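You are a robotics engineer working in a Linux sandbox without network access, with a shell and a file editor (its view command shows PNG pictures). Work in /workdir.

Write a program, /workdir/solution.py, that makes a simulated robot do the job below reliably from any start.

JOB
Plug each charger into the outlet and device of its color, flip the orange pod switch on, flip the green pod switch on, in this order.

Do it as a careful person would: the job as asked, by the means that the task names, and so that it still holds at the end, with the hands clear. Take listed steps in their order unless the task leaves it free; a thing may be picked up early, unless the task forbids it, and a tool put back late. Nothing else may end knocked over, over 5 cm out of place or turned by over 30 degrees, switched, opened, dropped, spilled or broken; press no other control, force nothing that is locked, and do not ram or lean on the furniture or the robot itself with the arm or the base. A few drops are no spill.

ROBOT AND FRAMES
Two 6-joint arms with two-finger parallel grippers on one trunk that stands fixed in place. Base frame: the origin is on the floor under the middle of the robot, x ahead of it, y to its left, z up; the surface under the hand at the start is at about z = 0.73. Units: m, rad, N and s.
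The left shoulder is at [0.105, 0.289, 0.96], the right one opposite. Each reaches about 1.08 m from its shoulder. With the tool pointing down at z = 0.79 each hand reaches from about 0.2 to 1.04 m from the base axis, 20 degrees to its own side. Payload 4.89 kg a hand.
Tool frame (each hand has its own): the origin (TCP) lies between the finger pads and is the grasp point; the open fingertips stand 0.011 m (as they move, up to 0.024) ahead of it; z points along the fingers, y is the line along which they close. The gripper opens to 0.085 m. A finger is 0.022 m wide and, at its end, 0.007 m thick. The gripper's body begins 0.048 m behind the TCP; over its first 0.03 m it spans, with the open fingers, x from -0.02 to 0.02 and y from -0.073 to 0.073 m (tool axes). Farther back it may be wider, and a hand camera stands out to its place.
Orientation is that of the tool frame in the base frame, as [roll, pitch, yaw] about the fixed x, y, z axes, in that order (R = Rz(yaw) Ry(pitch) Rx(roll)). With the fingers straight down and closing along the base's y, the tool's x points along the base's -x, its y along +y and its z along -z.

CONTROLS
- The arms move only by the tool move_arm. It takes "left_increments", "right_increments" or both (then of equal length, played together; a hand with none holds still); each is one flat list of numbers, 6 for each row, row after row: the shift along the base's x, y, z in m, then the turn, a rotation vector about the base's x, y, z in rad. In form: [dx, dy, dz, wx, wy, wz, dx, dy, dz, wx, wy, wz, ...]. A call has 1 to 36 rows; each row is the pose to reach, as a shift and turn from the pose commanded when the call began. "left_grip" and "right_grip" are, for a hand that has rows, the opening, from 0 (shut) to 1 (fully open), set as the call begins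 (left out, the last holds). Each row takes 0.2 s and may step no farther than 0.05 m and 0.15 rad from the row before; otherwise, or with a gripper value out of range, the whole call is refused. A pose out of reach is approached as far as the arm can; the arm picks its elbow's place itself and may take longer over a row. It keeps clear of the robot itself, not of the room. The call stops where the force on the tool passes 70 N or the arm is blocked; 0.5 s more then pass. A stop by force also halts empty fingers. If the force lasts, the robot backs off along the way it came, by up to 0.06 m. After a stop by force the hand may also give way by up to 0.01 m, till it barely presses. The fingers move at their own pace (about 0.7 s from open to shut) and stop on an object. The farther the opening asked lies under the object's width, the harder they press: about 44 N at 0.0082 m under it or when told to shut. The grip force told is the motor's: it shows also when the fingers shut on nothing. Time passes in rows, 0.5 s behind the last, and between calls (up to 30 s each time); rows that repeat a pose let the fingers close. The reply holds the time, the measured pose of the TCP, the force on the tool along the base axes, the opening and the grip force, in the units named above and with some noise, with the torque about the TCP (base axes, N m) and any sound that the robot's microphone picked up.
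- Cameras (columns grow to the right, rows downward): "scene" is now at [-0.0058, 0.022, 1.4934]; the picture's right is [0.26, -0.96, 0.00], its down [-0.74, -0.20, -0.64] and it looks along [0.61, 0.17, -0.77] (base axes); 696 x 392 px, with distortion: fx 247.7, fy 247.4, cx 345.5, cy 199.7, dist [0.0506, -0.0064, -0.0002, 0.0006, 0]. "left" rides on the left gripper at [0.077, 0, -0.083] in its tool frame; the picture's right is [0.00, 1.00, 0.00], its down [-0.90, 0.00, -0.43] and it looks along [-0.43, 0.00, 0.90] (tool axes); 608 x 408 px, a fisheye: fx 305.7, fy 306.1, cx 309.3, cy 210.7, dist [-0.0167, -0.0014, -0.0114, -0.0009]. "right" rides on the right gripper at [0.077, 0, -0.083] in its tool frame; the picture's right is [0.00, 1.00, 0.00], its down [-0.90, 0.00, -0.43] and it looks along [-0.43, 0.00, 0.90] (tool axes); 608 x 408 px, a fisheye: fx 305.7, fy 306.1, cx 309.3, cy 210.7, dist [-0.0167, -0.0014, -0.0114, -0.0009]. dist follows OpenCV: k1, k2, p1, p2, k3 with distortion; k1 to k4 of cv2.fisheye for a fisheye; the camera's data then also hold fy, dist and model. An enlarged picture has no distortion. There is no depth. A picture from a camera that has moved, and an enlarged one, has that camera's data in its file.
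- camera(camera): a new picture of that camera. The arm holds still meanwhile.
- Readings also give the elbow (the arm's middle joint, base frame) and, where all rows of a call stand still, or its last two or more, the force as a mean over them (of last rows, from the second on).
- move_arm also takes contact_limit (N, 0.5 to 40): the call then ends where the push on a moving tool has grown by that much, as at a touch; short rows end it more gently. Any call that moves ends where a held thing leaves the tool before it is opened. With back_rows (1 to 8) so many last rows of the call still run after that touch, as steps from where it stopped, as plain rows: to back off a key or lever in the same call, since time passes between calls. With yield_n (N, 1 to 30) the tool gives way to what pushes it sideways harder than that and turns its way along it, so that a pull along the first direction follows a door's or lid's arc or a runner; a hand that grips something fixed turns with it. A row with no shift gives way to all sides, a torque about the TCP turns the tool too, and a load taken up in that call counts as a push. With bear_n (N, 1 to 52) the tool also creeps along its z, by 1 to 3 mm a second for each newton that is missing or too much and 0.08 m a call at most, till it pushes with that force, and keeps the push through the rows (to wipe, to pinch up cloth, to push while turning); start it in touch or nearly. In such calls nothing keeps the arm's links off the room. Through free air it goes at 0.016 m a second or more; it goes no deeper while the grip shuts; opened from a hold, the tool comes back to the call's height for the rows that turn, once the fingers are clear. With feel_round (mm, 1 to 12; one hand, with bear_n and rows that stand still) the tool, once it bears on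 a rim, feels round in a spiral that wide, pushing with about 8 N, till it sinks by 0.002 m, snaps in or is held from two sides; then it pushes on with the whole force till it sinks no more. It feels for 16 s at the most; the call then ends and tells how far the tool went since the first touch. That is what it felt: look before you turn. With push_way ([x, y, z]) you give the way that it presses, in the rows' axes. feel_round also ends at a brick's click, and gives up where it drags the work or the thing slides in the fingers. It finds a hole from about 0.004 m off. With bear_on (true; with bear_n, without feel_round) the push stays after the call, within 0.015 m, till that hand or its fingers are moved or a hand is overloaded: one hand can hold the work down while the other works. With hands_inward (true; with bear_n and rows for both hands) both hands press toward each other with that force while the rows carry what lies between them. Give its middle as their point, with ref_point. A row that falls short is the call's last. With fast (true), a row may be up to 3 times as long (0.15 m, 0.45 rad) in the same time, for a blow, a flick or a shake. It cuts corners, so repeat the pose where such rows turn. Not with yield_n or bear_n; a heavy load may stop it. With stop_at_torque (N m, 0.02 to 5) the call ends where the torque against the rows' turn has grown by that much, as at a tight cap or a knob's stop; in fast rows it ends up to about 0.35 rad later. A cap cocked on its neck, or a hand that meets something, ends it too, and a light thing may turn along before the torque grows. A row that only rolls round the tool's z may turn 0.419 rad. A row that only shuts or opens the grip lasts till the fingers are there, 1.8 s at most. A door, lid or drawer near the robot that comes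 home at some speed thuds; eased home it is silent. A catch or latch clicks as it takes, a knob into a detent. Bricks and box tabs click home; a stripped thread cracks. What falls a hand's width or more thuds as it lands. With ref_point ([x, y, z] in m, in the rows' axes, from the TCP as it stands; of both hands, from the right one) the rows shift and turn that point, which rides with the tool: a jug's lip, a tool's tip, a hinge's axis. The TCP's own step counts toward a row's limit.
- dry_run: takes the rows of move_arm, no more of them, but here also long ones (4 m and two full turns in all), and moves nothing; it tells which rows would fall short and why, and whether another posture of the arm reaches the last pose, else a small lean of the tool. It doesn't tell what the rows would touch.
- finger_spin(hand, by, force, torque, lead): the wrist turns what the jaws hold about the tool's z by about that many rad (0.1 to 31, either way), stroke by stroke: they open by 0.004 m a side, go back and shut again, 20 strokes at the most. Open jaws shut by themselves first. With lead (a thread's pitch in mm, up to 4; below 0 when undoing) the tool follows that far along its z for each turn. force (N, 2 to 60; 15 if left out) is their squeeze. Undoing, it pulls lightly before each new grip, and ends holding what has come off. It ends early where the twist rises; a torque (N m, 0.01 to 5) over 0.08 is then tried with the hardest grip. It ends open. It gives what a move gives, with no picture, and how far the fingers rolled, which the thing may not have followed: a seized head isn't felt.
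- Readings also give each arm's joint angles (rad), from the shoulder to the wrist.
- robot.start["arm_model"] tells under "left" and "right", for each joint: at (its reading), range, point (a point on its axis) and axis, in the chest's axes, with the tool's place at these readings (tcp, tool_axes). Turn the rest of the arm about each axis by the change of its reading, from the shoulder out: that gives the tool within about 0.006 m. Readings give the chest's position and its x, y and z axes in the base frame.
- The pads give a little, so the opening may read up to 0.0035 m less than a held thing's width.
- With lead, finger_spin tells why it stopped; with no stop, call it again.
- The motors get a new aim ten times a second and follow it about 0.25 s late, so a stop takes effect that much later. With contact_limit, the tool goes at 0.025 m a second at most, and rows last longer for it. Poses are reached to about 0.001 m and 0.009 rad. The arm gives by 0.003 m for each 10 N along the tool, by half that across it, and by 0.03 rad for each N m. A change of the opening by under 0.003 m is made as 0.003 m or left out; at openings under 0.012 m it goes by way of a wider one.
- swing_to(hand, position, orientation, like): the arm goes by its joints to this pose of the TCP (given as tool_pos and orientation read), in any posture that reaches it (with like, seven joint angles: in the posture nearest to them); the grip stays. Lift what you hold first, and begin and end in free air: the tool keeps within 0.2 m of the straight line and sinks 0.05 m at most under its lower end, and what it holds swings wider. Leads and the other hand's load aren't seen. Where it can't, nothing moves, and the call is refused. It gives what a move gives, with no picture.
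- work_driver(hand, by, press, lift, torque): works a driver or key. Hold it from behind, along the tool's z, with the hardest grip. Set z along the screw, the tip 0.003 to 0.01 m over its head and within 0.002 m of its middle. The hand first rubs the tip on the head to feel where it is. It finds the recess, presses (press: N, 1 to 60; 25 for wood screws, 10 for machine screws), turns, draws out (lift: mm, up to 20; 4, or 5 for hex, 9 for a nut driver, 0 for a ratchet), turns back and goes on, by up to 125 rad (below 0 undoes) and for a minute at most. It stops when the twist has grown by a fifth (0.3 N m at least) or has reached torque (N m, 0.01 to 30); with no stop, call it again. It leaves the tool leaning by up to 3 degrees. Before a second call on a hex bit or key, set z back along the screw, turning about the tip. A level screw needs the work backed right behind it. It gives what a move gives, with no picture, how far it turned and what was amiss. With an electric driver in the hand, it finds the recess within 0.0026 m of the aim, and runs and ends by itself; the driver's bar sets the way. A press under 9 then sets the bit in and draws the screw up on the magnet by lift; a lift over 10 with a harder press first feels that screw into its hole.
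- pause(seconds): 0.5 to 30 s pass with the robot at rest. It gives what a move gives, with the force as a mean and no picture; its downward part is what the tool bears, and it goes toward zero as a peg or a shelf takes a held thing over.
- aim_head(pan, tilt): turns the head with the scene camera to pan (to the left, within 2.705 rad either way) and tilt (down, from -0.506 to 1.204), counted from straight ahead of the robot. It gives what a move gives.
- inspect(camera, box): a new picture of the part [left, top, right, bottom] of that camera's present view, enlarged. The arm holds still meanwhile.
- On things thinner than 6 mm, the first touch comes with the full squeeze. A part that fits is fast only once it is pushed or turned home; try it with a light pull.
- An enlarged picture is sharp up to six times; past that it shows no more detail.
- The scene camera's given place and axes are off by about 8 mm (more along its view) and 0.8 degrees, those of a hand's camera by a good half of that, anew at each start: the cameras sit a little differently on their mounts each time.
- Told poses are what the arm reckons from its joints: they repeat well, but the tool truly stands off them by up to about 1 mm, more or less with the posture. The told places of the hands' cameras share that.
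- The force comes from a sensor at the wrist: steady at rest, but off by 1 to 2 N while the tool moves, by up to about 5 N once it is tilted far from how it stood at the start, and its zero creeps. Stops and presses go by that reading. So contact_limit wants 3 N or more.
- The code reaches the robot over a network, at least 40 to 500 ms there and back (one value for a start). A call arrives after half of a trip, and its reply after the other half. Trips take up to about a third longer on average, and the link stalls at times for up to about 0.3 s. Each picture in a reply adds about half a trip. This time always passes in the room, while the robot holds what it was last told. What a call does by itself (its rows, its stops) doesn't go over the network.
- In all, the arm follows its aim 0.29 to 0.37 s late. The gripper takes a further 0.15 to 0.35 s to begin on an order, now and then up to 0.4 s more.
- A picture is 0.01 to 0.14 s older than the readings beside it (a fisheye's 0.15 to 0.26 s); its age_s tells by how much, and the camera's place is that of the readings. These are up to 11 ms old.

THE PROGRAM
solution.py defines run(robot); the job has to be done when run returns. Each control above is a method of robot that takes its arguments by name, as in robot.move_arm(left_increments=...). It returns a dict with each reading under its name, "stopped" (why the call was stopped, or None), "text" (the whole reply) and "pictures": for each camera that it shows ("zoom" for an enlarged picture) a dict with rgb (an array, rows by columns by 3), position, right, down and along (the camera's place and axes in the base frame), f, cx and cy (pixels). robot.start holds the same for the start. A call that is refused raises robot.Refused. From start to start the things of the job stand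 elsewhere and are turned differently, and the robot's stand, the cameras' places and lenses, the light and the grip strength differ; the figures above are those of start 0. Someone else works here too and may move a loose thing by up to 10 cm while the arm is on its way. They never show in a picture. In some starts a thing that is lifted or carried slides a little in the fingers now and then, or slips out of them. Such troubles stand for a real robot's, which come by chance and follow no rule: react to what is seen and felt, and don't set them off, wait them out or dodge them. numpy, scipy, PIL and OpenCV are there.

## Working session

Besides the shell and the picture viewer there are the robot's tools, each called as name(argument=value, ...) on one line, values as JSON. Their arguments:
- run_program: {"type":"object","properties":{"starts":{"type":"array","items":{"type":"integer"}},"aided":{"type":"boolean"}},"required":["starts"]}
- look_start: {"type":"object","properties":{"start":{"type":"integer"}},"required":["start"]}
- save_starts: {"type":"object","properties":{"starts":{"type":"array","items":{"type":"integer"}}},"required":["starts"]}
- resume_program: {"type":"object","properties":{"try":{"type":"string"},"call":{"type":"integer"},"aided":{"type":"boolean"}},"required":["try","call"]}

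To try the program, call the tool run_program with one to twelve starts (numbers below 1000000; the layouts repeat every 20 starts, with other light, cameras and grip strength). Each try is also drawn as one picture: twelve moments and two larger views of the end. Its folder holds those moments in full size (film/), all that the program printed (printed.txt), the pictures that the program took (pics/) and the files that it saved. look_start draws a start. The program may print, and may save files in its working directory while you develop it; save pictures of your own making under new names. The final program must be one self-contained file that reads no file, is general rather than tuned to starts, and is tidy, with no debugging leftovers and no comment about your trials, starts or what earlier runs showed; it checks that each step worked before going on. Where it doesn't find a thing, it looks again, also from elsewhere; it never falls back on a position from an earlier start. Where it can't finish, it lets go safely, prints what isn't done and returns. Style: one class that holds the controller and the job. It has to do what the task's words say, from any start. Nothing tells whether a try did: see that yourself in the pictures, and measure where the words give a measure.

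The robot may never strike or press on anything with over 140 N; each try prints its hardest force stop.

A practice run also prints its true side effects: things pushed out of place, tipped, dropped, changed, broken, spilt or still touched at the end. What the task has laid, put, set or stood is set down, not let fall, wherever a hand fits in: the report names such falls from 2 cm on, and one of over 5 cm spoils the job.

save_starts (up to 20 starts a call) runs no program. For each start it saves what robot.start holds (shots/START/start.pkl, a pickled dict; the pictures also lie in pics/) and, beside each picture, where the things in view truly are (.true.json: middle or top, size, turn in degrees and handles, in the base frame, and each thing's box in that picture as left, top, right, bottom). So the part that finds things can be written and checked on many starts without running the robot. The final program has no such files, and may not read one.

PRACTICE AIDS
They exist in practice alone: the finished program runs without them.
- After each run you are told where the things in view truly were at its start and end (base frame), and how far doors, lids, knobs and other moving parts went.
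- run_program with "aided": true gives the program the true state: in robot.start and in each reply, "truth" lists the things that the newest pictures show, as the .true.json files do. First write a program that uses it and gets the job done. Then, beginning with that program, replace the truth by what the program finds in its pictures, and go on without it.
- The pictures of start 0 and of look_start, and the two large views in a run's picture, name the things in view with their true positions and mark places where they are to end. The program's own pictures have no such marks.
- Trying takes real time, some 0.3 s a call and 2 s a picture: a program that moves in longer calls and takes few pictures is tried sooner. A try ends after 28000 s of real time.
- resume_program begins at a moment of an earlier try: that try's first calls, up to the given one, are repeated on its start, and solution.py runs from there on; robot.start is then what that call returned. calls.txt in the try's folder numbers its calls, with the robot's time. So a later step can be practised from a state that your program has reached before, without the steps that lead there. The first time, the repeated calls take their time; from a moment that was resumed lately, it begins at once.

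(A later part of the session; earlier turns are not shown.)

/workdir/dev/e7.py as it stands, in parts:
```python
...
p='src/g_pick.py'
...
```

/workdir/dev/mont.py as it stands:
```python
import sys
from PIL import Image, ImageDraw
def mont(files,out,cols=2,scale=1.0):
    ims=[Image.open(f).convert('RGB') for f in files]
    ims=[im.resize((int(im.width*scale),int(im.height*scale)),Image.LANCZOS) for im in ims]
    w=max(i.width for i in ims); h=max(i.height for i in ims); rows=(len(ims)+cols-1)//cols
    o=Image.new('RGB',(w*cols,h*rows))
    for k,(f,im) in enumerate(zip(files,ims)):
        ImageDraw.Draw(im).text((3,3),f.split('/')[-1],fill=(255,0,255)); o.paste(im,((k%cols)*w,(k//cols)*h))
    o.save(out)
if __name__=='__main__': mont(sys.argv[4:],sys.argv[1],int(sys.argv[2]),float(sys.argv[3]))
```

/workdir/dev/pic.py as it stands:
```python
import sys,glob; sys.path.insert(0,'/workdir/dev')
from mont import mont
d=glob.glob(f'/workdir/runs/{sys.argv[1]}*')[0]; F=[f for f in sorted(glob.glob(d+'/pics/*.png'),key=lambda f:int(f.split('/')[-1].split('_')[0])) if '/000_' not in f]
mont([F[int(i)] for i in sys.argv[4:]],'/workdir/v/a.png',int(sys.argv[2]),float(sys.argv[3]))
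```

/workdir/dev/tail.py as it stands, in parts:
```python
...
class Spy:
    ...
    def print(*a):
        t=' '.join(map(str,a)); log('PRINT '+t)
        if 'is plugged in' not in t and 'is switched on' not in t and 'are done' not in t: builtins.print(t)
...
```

run_program(starts=[210,211,212,213,214,215,216,217,218,219])

```text
start 210: the program ran to its end; ended at 528 s after 289 calls; force stops 0; side effects: none; picture: runs/029_start210/film.png
truly, at the start (base frame, m): orange charger lead middle [0.672, 0.245, 0.743]; orange charger middle [0.67, 0.493, 0.747], turned -17.0 degrees; orange charger plug middle [0.685, -0.013, 0.736], turned -161.0 degrees; green charger lead middle [0.614, 0.149, 0.733]; green charger middle [0.647, 0.395, 0.747], turned -20.0 degrees; green charger plug middle [0.63, -0.087, 0.736], turned -164.0 degrees; blue charger lead middle [0.414, 0.172, 0.733]; blue charger middle [0.462, 0.403, 0.747], turned -24.0 degrees; blue charger plug middle [0.418, -0.053, 0.736], turned -168.0 degrees; yellow gear middle [0.624, -0.242, 0.752], turned -90.0 degrees; receiver module middle [0.678, -0.25, 0.755], turned -90.0 degrees; white gear middle [0.624, -0.31, 0.752], turned -90.0 degrees; battery pack middle [0.678, -0.31, 0.756], turned -90.0 degrees; drive housing middle [0.525, -0.32, 0.751], turned -90.0 degrees
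truly, at the end (base frame, m): orange charger lead middle [0.615, 0.354, 0.758]; orange charger middle [0.698, 0.535, 0.771], turned -90.0 degrees; orange charger plug middle [0.706, 0.186, 0.776], turned -90.0 degrees; green charger lead middle [0.611, 0.275, 0.744]; green charger middle [0.697, 0.45, 0.772], turned -90.0 degrees; green charger plug middle [0.705, 0.106, 0.776], turned -90.0 degrees; blue charger lead middle [0.62, 0.181, 0.747]; blue charger middle [0.698, 0.365, 0.771], turned -90.0 degrees; blue charger plug middle [0.706, -0.01, 0.762], turned -90.0 degrees; green pod switch middle [0.748, 0.102, 0.789], slid to 0.006 (shut 0.0, open 0.006); charging chart middle [0.897, 0.244, 0.863], turned -87.0 degrees; red shaft gear middle [0.624, -0.378, 0.77], turned -90.0 degrees; receiver module middle [0.678, -0.25, 0.755], turned -90.0 degrees; drive housing middle [0.525, -0.32, 0.751], turned -90.0 degrees; yellow gear middle [0.624, -0.242, 0.752], turned -90.0 degrees
truly, parts that move: orange pod switch slides from 0 (shut) to 6 (open) mm: -0 at the start, -0 to 6 on the way, 6 at the end; green pod switch slides from 0 (shut) to 6 (open) mm: -0 at the start, -0 to 6 on the way, 6 at the end
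orange charger is plugged in
green charger is plugged in
blue charger is plugged in
orange plug is plugged in
green plug is plugged in
blue plug is plugged in
the orange pod is switched on
the green pod is switched on
all steps are done

start 211: the program ran to its end; ended at 525 s after 286 calls; force stops 0; side effects: none; picture: runs/029_start211/film.png
truly, at the start (base frame, m): orange charger lead middle [0.632, 0.212, 0.733]; orange charger middle [0.669, 0.47, 0.747], turned -21.0 degrees; orange charger plug middle [0.645, -0.036, 0.736], turned -165.0 degrees; green charger lead middle [0.59, 0.34, 0.733]; green charger middle [0.636, 0.584, 0.747], turned -23.0 degrees; green charger plug middle [0.595, 0.103, 0.736], turned -167.0 degrees; blue charger lead middle [0.468, 0.222, 0.733]; blue charger middle [0.451, 0.458, 0.747], turned -8.0 degrees; blue charger plug middle [0.533, 0.007, 0.736], turned -152.0 degrees; yellow gear middle [0.624, -0.242, 0.752], turned -90.0 degrees; receiver module middle [0.678, -0.25, 0.755], turned -90.0 degrees; charging chart middle [0.89, 0.314, 0.863], turned -88.0 degrees; white gear middle [0.624, -0.31, 0.752], turned -90.0 degrees; battery pack middle [0.678, -0.31, 0.756], turned -90.0 degrees; drive housing middle [0.525, -0.32, 0.751], turned -90.0 degrees
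truly, at the end (base frame, m): orange charger lead middle [0.602, 0.361, 0.745]; orange charger middle [0.698, 0.535, 0.772], turned -90.0 degrees; orange charger plug middle [0.706, 0.187, 0.776], turned -90.0 degrees; green charger lead middle [0.606, 0.28, 0.745]; green charger middle [0.698, 0.45, 0.772], turned -90.0 degrees; green charger plug middle [0.706, 0.107, 0.776], turned -90.0 degrees; blue charger lead middle [0.619, 0.179, 0.751]; blue charger middle [0.697, 0.365, 0.772], turned -90.0 degrees; blue charger plug middle [0.705, -0.01, 0.763], turned -90.0 degrees; green pod switch middle [0.748, 0.103, 0.789], slid to 0.006 (shut 0.0, open 0.006); charging chart middle [0.89, 0.314, 0.863], turned -88.0 degrees; red shaft gear middle [0.624, -0.378, 0.77], turned -90.0 degrees; receiver module middle [0.678, -0.25, 0.755], turned -90.0 degrees; drive housing middle [0.525, -0.32, 0.751], turned -90.0 degrees
truly, parts that move: red mailer right inner wall turns from 90 (shut) to 0 (open) degrees: 0 at the start, 0 to 0 on the way, 0 at the end; orange pod switch slides from 0 (shut) to 6 (open) mm: -0 at the start, -0 to 6 on the way, 6 at the end; green pod switch slides from 0 (shut) to 6 (open) mm: -0 at the start, -0 to 6 on the way, 6 at the end
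orange charger is plugged in
green charger is plugged in
blue charger is plugged in
orange plug is plugged in
green plug is plugged in
blue plug is plugged in
the orange pod is switched on
the green pod is switched on
all steps are done

start 212: the program ran to its end; ended at 409 s after 278 calls; force stops 0; side effects: none; picture: runs/029_start212/film.png
truly, at the start (base frame, m): orange charger lead middle [0.662, 0.301, 0.733]; orange charger middle [0.712, 0.556, 0.747], turned -24.0 degrees; orange charger plug middle [0.662, 0.052, 0.736], turned -168.0 degrees; green charger lead middle [0.639, 0.431, 0.733]; green charger middle [0.715, 0.667, 0.747], turned -31.0 degrees; green charger plug middle [0.613, 0.196, 0.736], turned -175.0 degrees; blue charger lead middle [0.5, 0.284, 0.733]; blue charger middle [0.517, 0.52, 0.747], turned -16.0 degrees; blue charger plug middle [0.533, 0.062, 0.736], turned -160.0 degrees
truly, at the end (base frame, m): orange charger lead middle [0.653, 0.457, 0.747]; orange charger middle [0.748, 0.635, 0.772], turned -90.0 degrees; orange charger plug middle [0.755, 0.286, 0.776], turned -90.0 degrees; green charger lead middle [0.661, 0.384, 0.745]; green charger middle [0.748, 0.55, 0.772], turned -90.0 degrees; green charger plug middle [0.755, 0.206, 0.776], turned -90.0 degrees; blue charger lead middle [0.671, 0.282, 0.745]; blue charger middle [0.748, 0.465, 0.772], turned -90.0 degrees; blue charger plug middle [0.756, 0.09, 0.763], turned -90.0 degrees; green pod switch middle [0.798, 0.202, 0.789], slid to 0.006 (shut 0.0, open 0.006); charging chart middle [0.955, 0.419, 0.863], turned -90.0 degrees; receiver module middle [0.728, -0.15, 0.755], turned -90.0 degrees; yellow gear middle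 [0.674, -0.142, 0.752], turned -90.0 degrees
truly, parts that move: orange pod switch slides from 0 (shut) to 6 (open) mm: -0 at the start, -0 to 6 on the way, 6 at the end; green pod switch slides from 0 (shut) to 6 (open) mm: -0 at the start, -0 to 6 on the way, 6 at the end
orange charger is plugged in
green charger is plugged in
blue charger is plugged in
orange plug is plugged in
green plug is plugged in
blue plug is plugged in
the orange pod is switched on
the green pod is switched on
all steps are done

start 213: the program ran to its end; ended at 409 s after 286 calls; force stops 0; side effects: none; picture: runs/029_start213/film.png
truly, at the start (base frame, m): orange charger lead middle [0.664, 0.14, 0.735]; orange charger middle [0.676, 0.4, 0.747], turned -18.0 degrees; orange charger plug middle [0.68, -0.106, 0.736], turned -162.0 degrees; green charger lead middle [0.595, 0.328, 0.733]; green charger middle [0.567, 0.574, 0.747], turned -6.0 degrees; green charger plug middle [0.669, 0.103, 0.736], turned -150.0 degrees; blue charger lead middle [0.463, 0.271, 0.733]; blue charger middle [0.476, 0.507, 0.747], turned -16.0 degrees; blue charger plug middle [0.498, 0.049, 0.736], turned -160.0 degrees; yellow gear middle [0.624, -0.242, 0.752], turned -90.0 degrees; receiver module middle [0.678, -0.25, 0.755], turned -90.0 degrees; white gear middle [0.624, -0.31, 0.752], turned -90.0 degrees
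truly, at the end (base frame, m): orange charger lead middle [0.603, 0.341, 0.745]; orange charger middle [0.698, 0.535, 0.772], turned -90.0 degrees; orange charger plug middle [0.705, 0.187, 0.776], turned -90.0 degrees; green charger lead middle [0.606, 0.28, 0.746]; green charger middle [0.698, 0.45, 0.772], turned -90.0 degrees; green charger plug middle [0.705, 0.107, 0.776], turned -91.0 degrees; blue charger lead middle [0.62, 0.179, 0.753]; blue charger middle [0.698, 0.365, 0.772], turned -90.0 degrees; blue charger plug middle [0.706, -0.01, 0.763], turned -90.0 degrees; green pod switch middle [0.748, 0.103, 0.789], slid to 0.006 (shut 0.0, open 0.006); charging chart middle [0.891, 0.256, 0.863], turned -89.0 degrees; red shaft gear middle [0.624, -0.378, 0.77], turned -90.0 degrees; receiver module middle [0.678, -0.25, 0.755], turned -90.0 degrees; drive housing middle [0.525, -0.32, 0.751], turned -90.0 degrees; yellow gear middle [0.624, -0.242, 0.752], turned -90.0 degrees
truly, parts that move: red mailer right inner wall turns from 90 (shut) to 0 (open) degrees: 0 at the start, 0 to 0 on the way, 0 at the end; orange pod switch slides from 0 (shut) to 6 (open) mm: -0 at the start, -0 to 6 on the way, 6 at the end; green pod switch slides from 0 (shut) to 6 (open) mm: -0 at the start, -0 to 6 on the way, 6 at the end
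orange charger is plugged in
green charger is plugged in
blue charger is plugged in
green plug is plugged in
orange plug is plugged in
blue plug is plugged in
the orange pod is switched on
the green pod is switched on
all steps are done

start 214: the program ran to its end; ended at 450 s after 271 calls; force stops 0; side effects: none; picture: runs/029_start214/film.png
truly, at the start (base frame, m): orange charger lead middle [0.64, 0.319, 0.733]; orange charger middle [0.673, 0.577, 0.747], turned -20.0 degrees; orange charger plug middle [0.657, 0.071, 0.736], turned -164.0 degrees; green charger lead middle [0.558, 0.284, 0.733]; green charger middle [0.581, 0.531, 0.747], turned -18.0 degrees; green charger plug middle [0.585, 0.049, 0.736], turned -162.0 degrees; blue charger lead middle [0.468, 0.159, 0.733]; blue charger middle [0.46, 0.395, 0.747], turned -10.0 degrees; blue charger plug middle [0.524, -0.059, 0.736], turned -154.0 degrees; yellow gear middle [0.624, -0.242, 0.752], turned -90.0 degrees; receiver module middle [0.678, -0.25, 0.755], turned -90.0 degrees; white gear middle [0.624, -0.31, 0.752], turned -90.0 degrees; drive housing middle [0.525, -0.32, 0.751], turned -90.0 degrees; battery pack middle [0.678, -0.31, 0.756], turned -90.0 degrees; red shaft gear middle [0.624, -0.378, 0.77], turned -90.0 degrees; drive motor middle [0.678, -0.37, 0.755], turned -90.0 degrees
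truly, at the end (base frame, m): orange charger lead middle [0.603, 0.363, 0.744]; orange charger middle [0.698, 0.535, 0.772], turned -90.0 degrees; orange charger plug middle [0.705, 0.186, 0.776], turned -91.0 degrees; green charger lead middle [0.605, 0.279, 0.745]; green charger middle [0.698, 0.45, 0.772], turned -90.0 degrees; green charger plug middle [0.706, 0.106, 0.776], turned -90.0 degrees; blue charger lead middle [0.62, 0.179, 0.751]; blue charger middle [0.698, 0.365, 0.772], turned -90.0 degrees; blue charger plug middle [0.706, -0.01, 0.763], turned -90.0 degrees; green pod switch middle [0.748, 0.102, 0.789], slid to 0.006 (shut 0.0, open 0.006); charging chart middle [0.897, 0.267, 0.863], turned -90.0 degrees; red shaft gear middle [0.624, -0.378, 0.77], turned -90.0 degrees; receiver module middle [0.678, -0.25, 0.755], turned -90.0 degrees; drive housing middle [0.525, -0.32, 0.751], turned -90.0 degrees
truly, parts that move: orange pod switch slides from 0 (shut) to 6 (open) mm: -0 at the start, -0 to 6 on the way, 6 at the end; green pod switch slides from 0 (shut) to 6 (open) mm: -0 at the start, -0 to 6 on the way, 6 at the end
green charger is plugged in
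orange charger is plugged in
blue charger is plugged in
orange plug is plugged in
green plug is plugged in
blue plug is plugged in
the orange pod is switched on
the green pod is switched on
all steps are done

start 215: the program ran to its end; ended at 502 s after 291 calls; force stops 0; side effects: none; picture: runs/029_start215/film.png
truly, at the start (base frame, m): orange charger lead middle [0.654, 0.172, 0.734]; orange charger middle [0.693, 0.428, 0.747], turned -25.0 degrees; orange charger plug middle [0.635, -0.075, 0.736], turned -169.0 degrees; green charger lead middle [0.647, 0.281, 0.733]; green charger middle [0.698, 0.524, 0.747], turned -24.0 degrees; green charger plug middle [0.646, 0.044, 0.736], turned -168.0 degrees; blue charger lead middle [0.516, 0.276, 0.733]; blue charger middle [0.542, 0.511, 0.747], turned -19.0 degrees; blue charger plug middle [0.541, 0.053, 0.736], turned -163.0 degrees; yellow gear middle [0.674, -0.242, 0.752], turned -90.0 degrees; receiver module middle [0.728, -0.25, 0.755], turned -90.0 degrees; white gear middle [0.674, -0.31, 0.752], turned -90.0 degrees; drive housing middle [0.575, -0.32, 0.751], turned -90.0 degrees; battery pack middle [0.728, -0.31, 0.756], turned -90.0 degrees
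truly, at the end (base frame, m): orange charger lead middle [0.655, 0.366, 0.745]; orange charger middle [0.748, 0.535, 0.772], turned -90.0 degrees; orange charger plug middle [0.757, 0.186, 0.776], turned -90.0 degrees; green charger lead middle [0.658, 0.279, 0.746]; green charger middle [0.748, 0.45, 0.772], turned -90.0 degrees; green charger plug middle [0.756, 0.106, 0.776], turned -90.0 degrees; blue charger lead middle [0.669, 0.181, 0.747]; blue charger middle [0.748, 0.365, 0.772], turned -90.0 degrees; blue charger plug middle [0.756, -0.01, 0.763], turned -90.0 degrees; green pod switch middle [0.798, 0.102, 0.789], slid to 0.006 (shut 0.0, open 0.006); charging chart middle [0.953, 0.238, 0.863], turned -91.0 degrees; receiver module middle [0.728, -0.25, 0.755], turned -90.0 degrees
truly, parts that move: red mailer right inner wall turns from 90 (shut) to 0 (open) degrees: 0 at the start, 0 to 0 on the way, 0 at the end; red mailer right wall top turns from 90 (shut) to 0 (open) degrees: 0 at the start, 0 to 0 on the way, 0 at the end; orange pod switch slides from 0 (shut) to 6 (open) mm: -0 at the start, -0 to 6 on the way, 6 at the end; green pod switch slides from 0 (shut) to 6 (open) mm: -0 at the start, -0 to 6 on the way, 6 at the end
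orange charger is plugged in
green charger is plugged in
blue charger is plugged in
orange plug is plugged in
green plug is plugged in
blue plug is plugged in
the orange pod is switched on
the green pod is switched on
all steps are done

start 216: the program ran to its end; ended at 395 s after 301 calls; force stops 0; side effects: none; picture: runs/029_start216/film.png
truly, at the start (base frame, m): orange charger lead middle [0.673, 0.285, 0.734]; orange charger middle [0.722, 0.541, 0.747], turned -23.0 degrees; orange charger plug middle [0.681, 0.036, 0.736], turned -167.0 degrees; green charger lead middle [0.663, 0.375, 0.733]; green charger middle [0.655, 0.622, 0.747], turned -10.0 degrees; green charger plug middle [0.725, 0.146, 0.736], turned -155.0 degrees; blue charger lead middle [0.503, 0.291, 0.733]; blue charger middle [0.553, 0.522, 0.747], turned -24.0 degrees; blue charger plug middle [0.505, 0.066, 0.736], turned -168.0 degrees; yellow gear middle [0.674, -0.192, 0.752], turned -90.0 degrees; receiver module middle [0.728, -0.2, 0.755], turned -90.0 degrees; white gear middle [0.674, -0.26, 0.752], turned -90.0 degrees; drive housing middle [0.575, -0.27, 0.751], turned -90.0 degrees; battery pack middle [0.728, -0.26, 0.756], turned -90.0 degrees; red shaft gear middle [0.674, -0.328, 0.77], turned -90.0 degrees
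truly, at the end (base frame, m): orange charger lead middle [0.65, 0.411, 0.745]; orange charger middle [0.748, 0.585, 0.772], turned -90.0 degrees; orange charger plug middle [0.755, 0.236, 0.776], turned -90.0 degrees; green charger lead middle [0.66, 0.336, 0.744]; green charger middle [0.748, 0.5, 0.772], turned -90.0 degrees; green charger plug middle [0.756, 0.156, 0.776], turned -90.0 degrees; blue charger lead middle [0.67, 0.229, 0.75]; blue charger middle [0.748, 0.415, 0.771], turned -90.0 degrees; blue charger plug middle [0.756, 0.04, 0.763], turned -90.0 degrees; green pod switch middle [0.798, 0.152, 0.789], slid to 0.006 (shut 0.0, open 0.006); charging chart middle [0.949, 0.335, 0.863], turned -88.0 degrees; receiver module middle [0.728, -0.2, 0.755], turned -90.0 degrees
truly, parts that move: red mailer right inner wall turns from 90 (shut) to 0 (open) degrees: 0 at the start, 0 to 0 on the way, 0 at the end; orange pod switch slides from 0 (shut) to 6 (open) mm: -0 at the start, -0 to 6 on the way, 6 at the end; green pod switch slides from 0 (shut) to 6 (open) mm: -0 at the start, -0 to 6 on the way, 6 at the end
orange charger is plugged in
green charger is plugged in
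blue charger is plugged in
green plug is plugged in
orange plug is plugged in
blue plug is plugged in
the orange pod is switched on
the green pod is switched on
all steps are done

start 217: the program ran to its end; ended at 433 s after 287 calls; force stops 0; side effects: none; picture: runs/029_start217/film.png
truly, at the start (base frame, m): orange charger lead middle [0.644, 0.201, 0.733]; orange charger middle [0.65, 0.461, 0.747], turned -14.0 degrees; orange charger plug middle [0.687, -0.044, 0.736], turned -158.0 degrees; green charger lead middle [0.557, 0.25, 0.733]; green charger middle [0.58, 0.497, 0.747], turned -18.0 degrees; green charger plug middle [0.583, 0.015, 0.736], turned -162.0 degrees; blue charger lead middle [0.43, 0.231, 0.733]; blue charger middle [0.507, 0.455, 0.747], turned -31.0 degrees; blue charger plug middle [0.405, 0.008, 0.736], turned -175.0 degrees; yellow gear middle [0.624, -0.242, 0.752], turned -90.0 degrees; receiver module middle [0.678, -0.25, 0.755], turned -90.0 degrees; white gear middle [0.624, -0.31, 0.752], turned -90.0 degrees; battery pack middle [0.678, -0.31, 0.756], turned -90.0 degrees; drive housing middle [0.525, -0.32, 0.751], turned -90.0 degrees; red shaft gear middle [0.624, -0.378, 0.77], turned -90.0 degrees; drive motor middle [0.678, -0.37, 0.755], turned -90.0 degrees
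truly, at the end (base frame, m): orange charger lead middle [0.603, 0.362, 0.744]; orange charger middle [0.698, 0.535, 0.771], turned -90.0 degrees; orange charger plug middle [0.706, 0.186, 0.776], turned -91.0 degrees; green charger lead middle [0.606, 0.28, 0.745]; green charger middle [0.698, 0.45, 0.772], turned -90.0 degrees; green charger plug middle [0.706, 0.106, 0.776], turned -91.0 degrees; blue charger lead middle [0.62, 0.179, 0.751]; blue charger middle [0.698, 0.365, 0.772], turned -90.0 degrees; blue charger plug middle [0.706, -0.01, 0.763], turned -90.0 degrees; green pod switch middle [0.748, 0.102, 0.789], slid to 0.006 (shut 0.0, open 0.006); charging chart middle [0.893, 0.254, 0.863], turned -89.0 degrees; red shaft gear middle [0.624, -0.378, 0.77], turned -90.0 degrees; receiver module middle [0.678, -0.25, 0.755], turned -90.0 degrees; drive housing middle [0.525, -0.32, 0.751], turned -90.0 degrees
truly, parts that move: orange pod switch slides from 0 (shut) to 6 (open) mm: -0 at the start, -0 to 6 on the way, 6 at the end; green pod switch slides from 0 (shut) to 6 (open) mm: -0 at the start, -0 to 6 on the way, 6 at the end
orange charger is plugged in
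green charger is plugged in
blue charger is plugged in
orange plug is plugged in
green plug is plugged in
blue plug is plugged in
the orange pod is switched on
the green pod is switched on
all steps are done

start 218: the program ran to its end; ended at 831 s after 525 calls; force stops 0; side effects: none; picture: runs/029_start218/film.png
truly, at the start (base frame, m): orange charger lead middle [0.651, 0.232, 0.733]; orange charger middle [0.679, 0.49, 0.747], turned -19.0 degrees; orange charger plug middle [0.673, -0.016, 0.736], turned -163.0 degrees; green charger lead middle [0.604, 0.283, 0.733]; green charger middle [0.589, 0.531, 0.747], turned -9.0 degrees; green charger plug middle [0.668, 0.055, 0.736], turned -153.0 degrees; blue charger lead middle [0.429, 0.136, 0.733]; blue charger middle [0.465, 0.37, 0.747], turned -21.0 degrees; blue charger plug middle [0.444, -0.088, 0.736], turned -165.0 degrees; yellow gear middle [0.624, -0.242, 0.752], turned -90.0 degrees; receiver module middle [0.678, -0.25, 0.755], turned -90.0 degrees; white gear middle [0.624, -0.31, 0.752], turned -90.0 degrees; drive housing middle [0.525, -0.32, 0.751], turned -90.0 degrees; battery pack middle [0.678, -0.31, 0.756], turned -90.0 degrees; red shaft gear middle [0.624, -0.378, 0.77], turned -90.0 degrees; drive motor middle [0.678, -0.37, 0.755], turned -90.0 degrees
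truly, at the end (base frame, m): orange charger lead middle [0.619, 0.335, 0.745]; orange charger middle [0.698, 0.535, 0.771], turned -90.0 degrees; orange charger plug middle [0.706, 0.186, 0.776], turned -89.0 degrees; green charger lead middle [0.599, 0.314, 0.74]; green charger middle [0.698, 0.45, 0.772], turned -90.0 degrees; green charger plug middle [0.674, 0.118, 0.741], turned -136.0 degrees; blue charger lead middle [0.624, 0.179, 0.748]; blue charger middle [0.697, 0.365, 0.772], turned -90.0 degrees; blue charger plug middle [0.705, -0.01, 0.763], turned -92.0 degrees; charging chart middle [0.904, 0.26, 0.863], turned -90.0 degrees; yellow gear middle [0.624, -0.242, 0.752], turned -90.0 degrees; red shaft gear middle [0.624, -0.378, 0.77], turned -90.0 degrees; receiver module middle [0.678, -0.25, 0.755], turned -90.0 degrees; drive housing middle [0.525, -0.32, 0.751], turned -90.0 degrees
truly, parts that move: orange pod switch slides from 0 (shut) to 6 (open) mm: -0 at the start, -0 to -0 on the way, -0 at the end; green pod switch slides from 0 (shut) to 6 (open) mm: -0 at the start, -0 to -0 on the way, -0 at the end
orange charger is plugged in
green charger is plugged in
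blue charger is plugged in
orange plug is plugged in
green plug is plugged in
blue plug is plugged in
green plug: it isn't in its socket
green plug: the fingers met something on their way down; trying again
green plug: the fingers shut on 16 mm; trying again
green plug: the fingers shut on 16 mm; trying again
green plug: it isn't in its socket; trying again
green plug: the fingers shut on 16 mm; trying again
green plug: the fingers shut on 16 mm; trying again
green plug: it isn't in its socket; trying again
green plug: the fingers shut on 16 mm; trying again
green plug: the fingers shut on 16 mm; trying again
green plug: the fingers shut on 16 mm; trying again
stopping: the green plug won't go in
not done: plugging in the green plug, switching on the orange pod, switching on the green pod

start 219: the program ran to its end; ended at 475 s after 309 calls; force stops 0; side effects: none; picture: runs/029_start219/film.png
truly, at the start (base frame, m): orange charger lead middle [0.583, 0.16, 0.734]; orange charger middle [0.644, 0.413, 0.747], turned -25.0 degrees; orange charger plug middle [0.577, -0.088, 0.736], turned -170.0 degrees; green charger lead middle [0.623, 0.303, 0.733]; green charger middle [0.623, 0.551, 0.747], turned -13.0 degrees; green charger plug middle [0.669, 0.071, 0.736], turned -157.0 degrees; blue charger lead middle [0.461, 0.147, 0.733]; blue charger middle [0.443, 0.383, 0.747], turned -8.0 degrees; blue charger plug middle [0.526, -0.068, 0.736], turned -152.0 degrees; yellow gear middle [0.624, -0.242, 0.752], turned -90.0 degrees; receiver module middle [0.678, -0.25, 0.755], turned -90.0 degrees; white gear middle [0.624, -0.31, 0.752], turned -90.0 degrees; battery pack middle [0.678, -0.31, 0.756], turned -90.0 degrees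; drive housing middle [0.525, -0.32, 0.751], turned -90.0 degrees; red shaft gear middle [0.624, -0.378, 0.77], turned -90.0 degrees; drive motor middle [0.678, -0.37, 0.755], turned -90.0 degrees
truly, at the end (base frame, m): orange charger lead middle [0.601, 0.359, 0.746]; orange charger middle [0.698, 0.535, 0.772], turned -90.0 degrees; orange charger plug middle [0.706, 0.186, 0.776], turned -90.0 degrees; green charger lead middle [0.611, 0.283, 0.744]; green charger middle [0.698, 0.45, 0.772], turned -90.0 degrees; green charger plug middle [0.705, 0.106, 0.776], turned -91.0 degrees; blue charger lead middle [0.62, 0.179, 0.75]; blue charger middle [0.698, 0.365, 0.772], turned -90.0 degrees; blue charger plug middle [0.706, -0.01, 0.763], turned -90.0 degrees; green pod switch middle [0.748, 0.102, 0.789], slid to 0.006 (shut 0.0, open 0.006); charging chart middle [0.899, 0.254, 0.863], turned -89.0 degrees; red shaft gear middle [0.624, -0.378, 0.77], turned -90.0 degrees; receiver module middle [0.678, -0.25, 0.755], turned -90.0 degrees; drive housing middle [0.525, -0.32, 0.751], turned -90.0 degrees; yellow gear middle [0.624, -0.242, 0.752], turned -90.0 degrees
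truly, parts that move: orange pod switch slides from 0 (shut) to 6 (open) mm: -0 at the start, -0 to 6 on the way, 6 at the end; green pod switch slides from 0 (shut) to 6 (open) mm: -0 at the start, -0 to 6 on the way, 6 at the end
orange charger is plugged in
green charger is plugged in
blue charger is plugged in
green plug is plugged in
orange plug is plugged in
blue plug is plugged in
the orange pod is switched on
the green pod is switched on
all steps are done
```

```bash
cd /workdir && python3 - <<'E'
import glob,re
d='runs/029_start218'
calls=[l.split() for l in open(d+'/calls.txt')]
pics=[f.split('/')[-1] for f in sorted(glob.glob(d+'/pics/*.png'),key=lambda f:int(f.split('/')[-1].split('_')[0])) if '/000_' not in f]
cam=[c for c in calls if c[3] in('inspect','camera')]
print(len(cam),len(pics))
print(' '.join(f"{i}:{p[:-4]}@{c[0]}" for i,(p,c) in enumerate(zip(pics,cam))))
E
```

```text
118 118
0:005_zoom@4 1:007_zoom@6 2:010_left@8 3:013_left@10 4:015_left@12 5:018_left@14 6:020_left@16 7:023_left@18 8:026_zoom@20 9:028_zoom@22 10:030_zoom@24 11:033_zoom@26 12:035_zoom@28 13:037_zoom@30 14:040_zoom@32 15:042_zoom@34 16:044_zoom@36 17:047_zoom@38 18:049_zoom@40 19:051_zoom@42 20:054_zoom@44 21:056_zoom@46 22:058_zoom@48 23:061_zoom@50 24:074_zoom@60 25:087_zoom@70 26:093_zoom@75 27:097_zoom@78 28:121_zoom@98 29:123_zoom@100 30:129_zoom@105 31:134_zoom@109 32:158_zoom@130 33:160_zoom@132 34:166_zoom@137 35:170_zoom@140 36:187_zoom@156 37:189_left@158 38:192_left@160 39:194_left@162 40:196_left@164 41:198_zoom@166 42:204_zoom@171 43:209_zoom@175 44:227_zoom@192 45:229_zoom@194 46:231_zoom@196 47:242_zoom@206 48:244_zoom@208 49:250_zoom@213 50:255_zoom@218 51:271_zoom@233 52:300_zoom@260 53:302_zoom@262 54:315_zoom@274 55:317_zoom@276 56:319_zoom@278 57:321_zoom@280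 58:327_zoom@285 59:330_zoom@288 60:347_zoom@304 61:349_zoom@306 62:351_zoom@308 63:353_zoom@310 64:356_zoom@312 65:358_zoom@314 66:360_zoom@316 67:362_zoom@318 68:375_zoom@331 69:378_zoom@333 70:380_zoom@335 71:382_zoom@337 72:384_left@339 73:386_left@341 74:388_left@343 75:390_left@345 76:392_left@347 77:394_left@349 78:396_left@351 79:399_zoom@353 80:401_left@355 81:403_left@357 82:405_left@359 83:407_left@361 84:409_left@363 85:411_left@365 86:413_left@367 87:415_zoom@369 88:417_left@371 89:420_left@373 90:422_left@375 91:424_left@377 92:426_left@379 93:428_left@381 94:430_left@383 95:432_zoom@385 96:437_zoom@390 97:440_zoom@392 98:447_zoom@399 99:454_zoom@406 100:460_zoom@411 101:464_zoom@415 102:491_zoom@441 103:493_zoom@443 104:495_zoom@445 105:497_left@447 106:499_zoom@449 107:506_zoom@456 108:514_zoom@463 109:519_zoom@468 110:523_zoom@472 111:549_zoom@497 112:551_zoom@499 113:553_zoom@501 114:555_left@503 115:557_zoom@505 116:564_zoom@512 117:572_zoom@519
```

View /workdir/runs/029_start218/film.png

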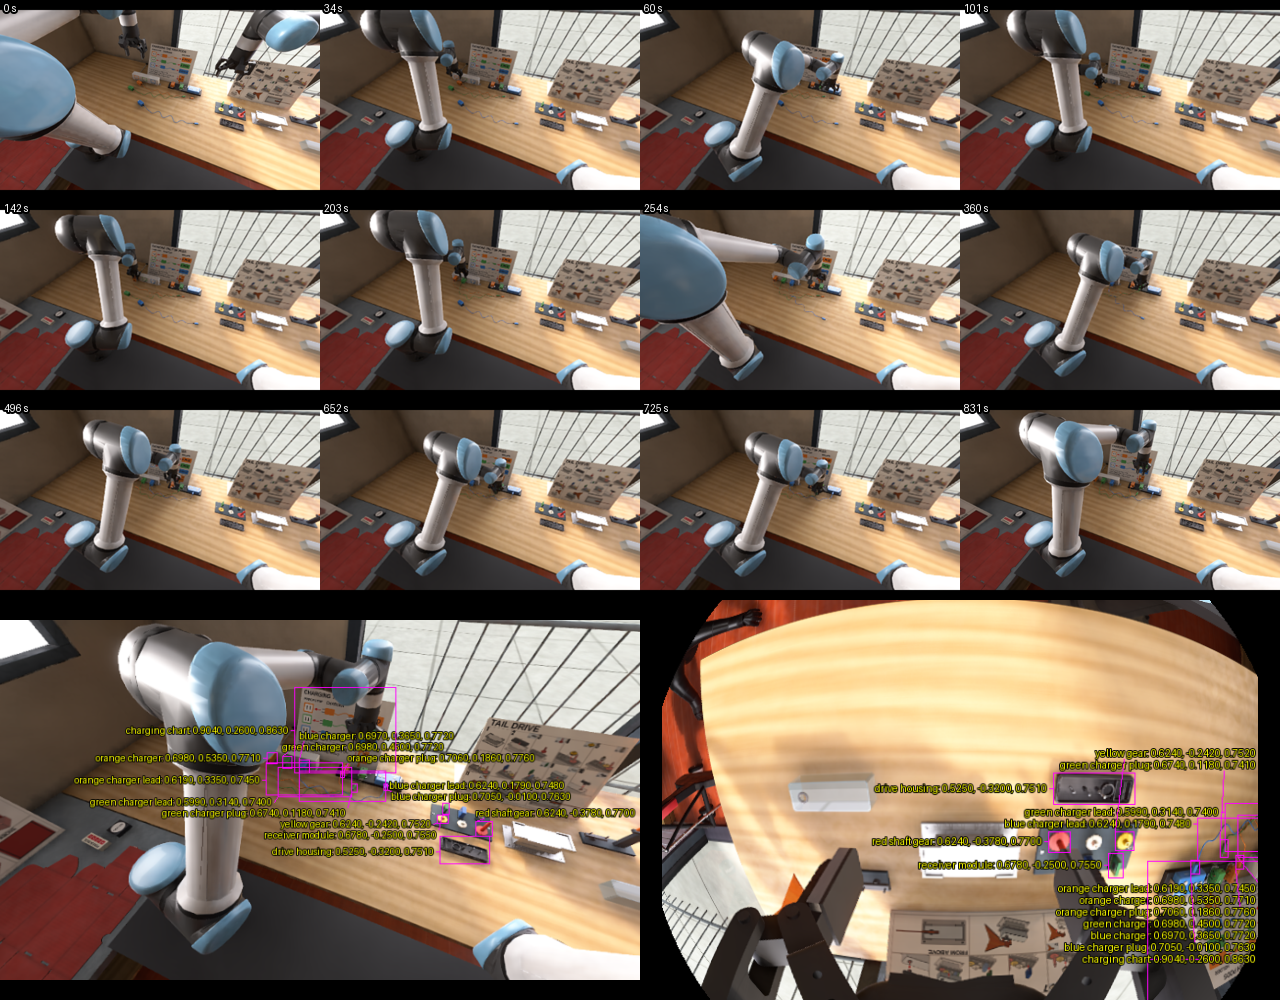

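```bash
cd /workdir && python3 dev/pic.py 029_start218 4 0.53 45 46 47 48 49 50 51 52 53 54 55 56 && sed -n 213,276p runs/029_start218/calls.txt | awk '{printf "%s:%s%s ", $1,$2,($4=="move_arm"?"":"*")}'
```

```text
213:344.7* 214:347.4 215:349.1 216:353.8 217:356.8 218:357.0* 219:358.8 220:360.4 221:362.4 222:363.4 223:364.5 224:365.6 225:366.8 226:368.3 227:370.3 228:371.4 229:372.4 230:373.5 231:374.8 232:377.2 233:377.5* 234:379.3 235:380.9 236:382.6 237:384.0 238:385.8 239:386.8 240:387.9 241:389.0 242:390.0 243:391.1 244:392.2 245:393.3 246:394.4 247:395.5 248:396.5 249:397.6 250:398.7 251:399.8 252:401.0 253:402.3 254:403.6 255:404.9 256:406.1 257:408.9 258:410.1 259:411.6 260:411.8* 261:413.7 262:413.9* 263:416.2 264:418.6 265:421.1 266:422.1 267:423.2 268:424.3 269:425.3 270:426.4 271:428.7 272:430.0 273:431.4 274:431.7* 275:433.5 276:433.8* 
```

View /workdir/v/a.png

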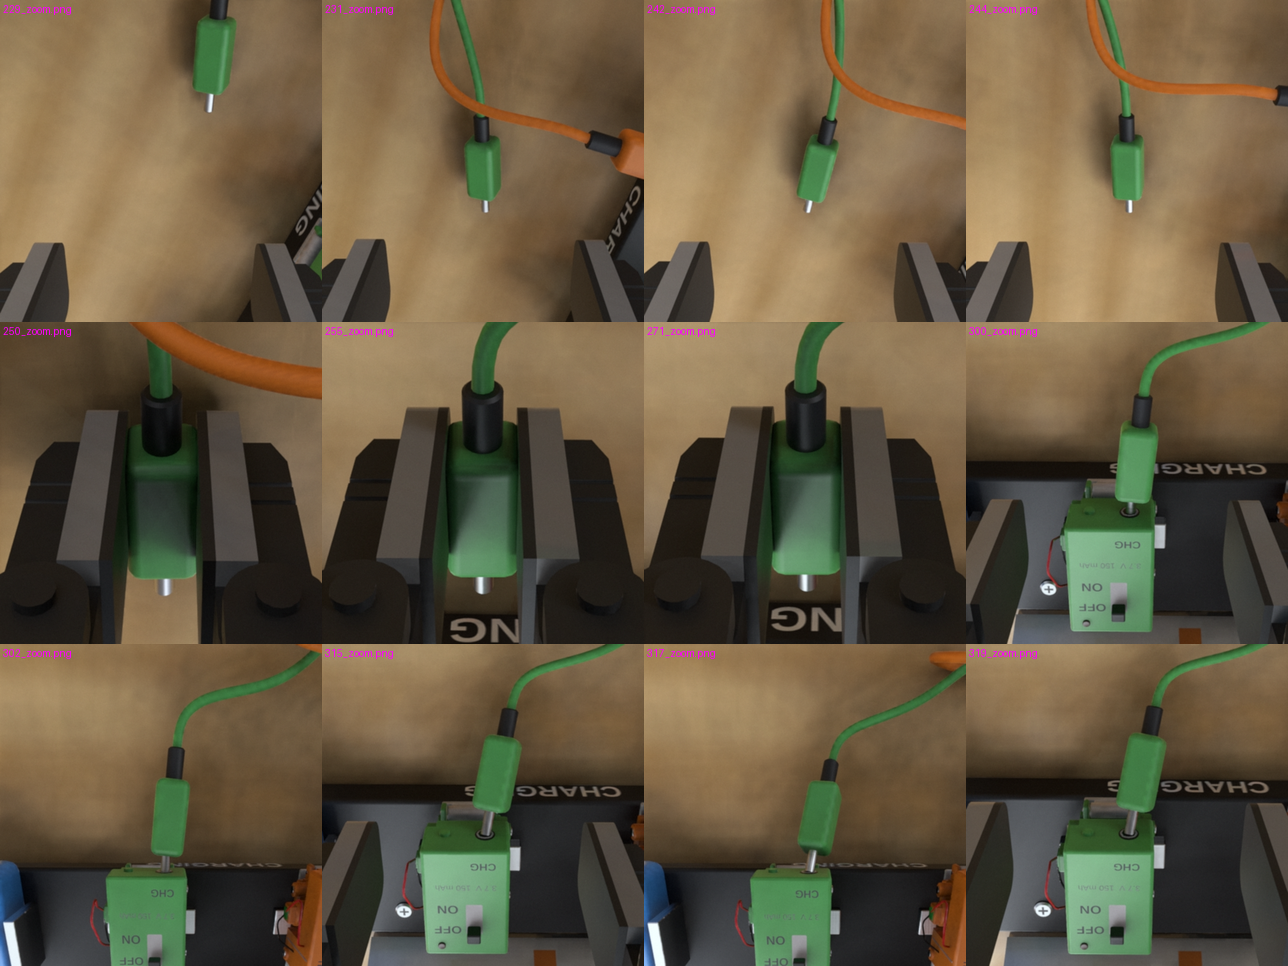

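```bash
cd /workdir && python3 dev/pic.py 029_start218 4 0.53 57 64 65 66 67 68 69 70 71 95 96 97 98 99 100 101 102 106 107 108; sed -n 276,340p runs/029_start218/calls.txt | awk '{printf "%s:%s%s ", $1,$2,($4=="move_arm"?"":"*")}'
```

```text
276:433.8* 277:435.9 278:436.1* 279:440.3 280:440.6* 281:442.6 282:446.1 283:448.6 284:449.6 285:449.9* 286:452.6 287:462.2 288:462.4* 289:464.2 290:466.2 291:467.7 292:469.1 293:471.2 294:472.3 295:473.4 296:474.5 297:475.5 298:476.8 299:478.1 300:479.3 301:481.6 302:483.1 303:484.5 304:484.8* 305:489.0 306:489.3* 307:491.4 308:491.6* 309:493.7 310:493.9* 311:496.4 312:496.6* 313:498.4 314:498.7* 315:500.6 316:500.8* 317:502.9 318:503.2* 319:505.0 320:507.3 321:509.8 322:510.8 323:511.9 324:513.0 325:514.0 326:515.1 327:516.2 328:518.5 329:519.7 330:521.2 331:521.5* 332:523.3 333:523.6* 334:525.7 335:526.0* 336:528.0 337:528.3* 338:530.9 339:531.2* 340:533.0 
```

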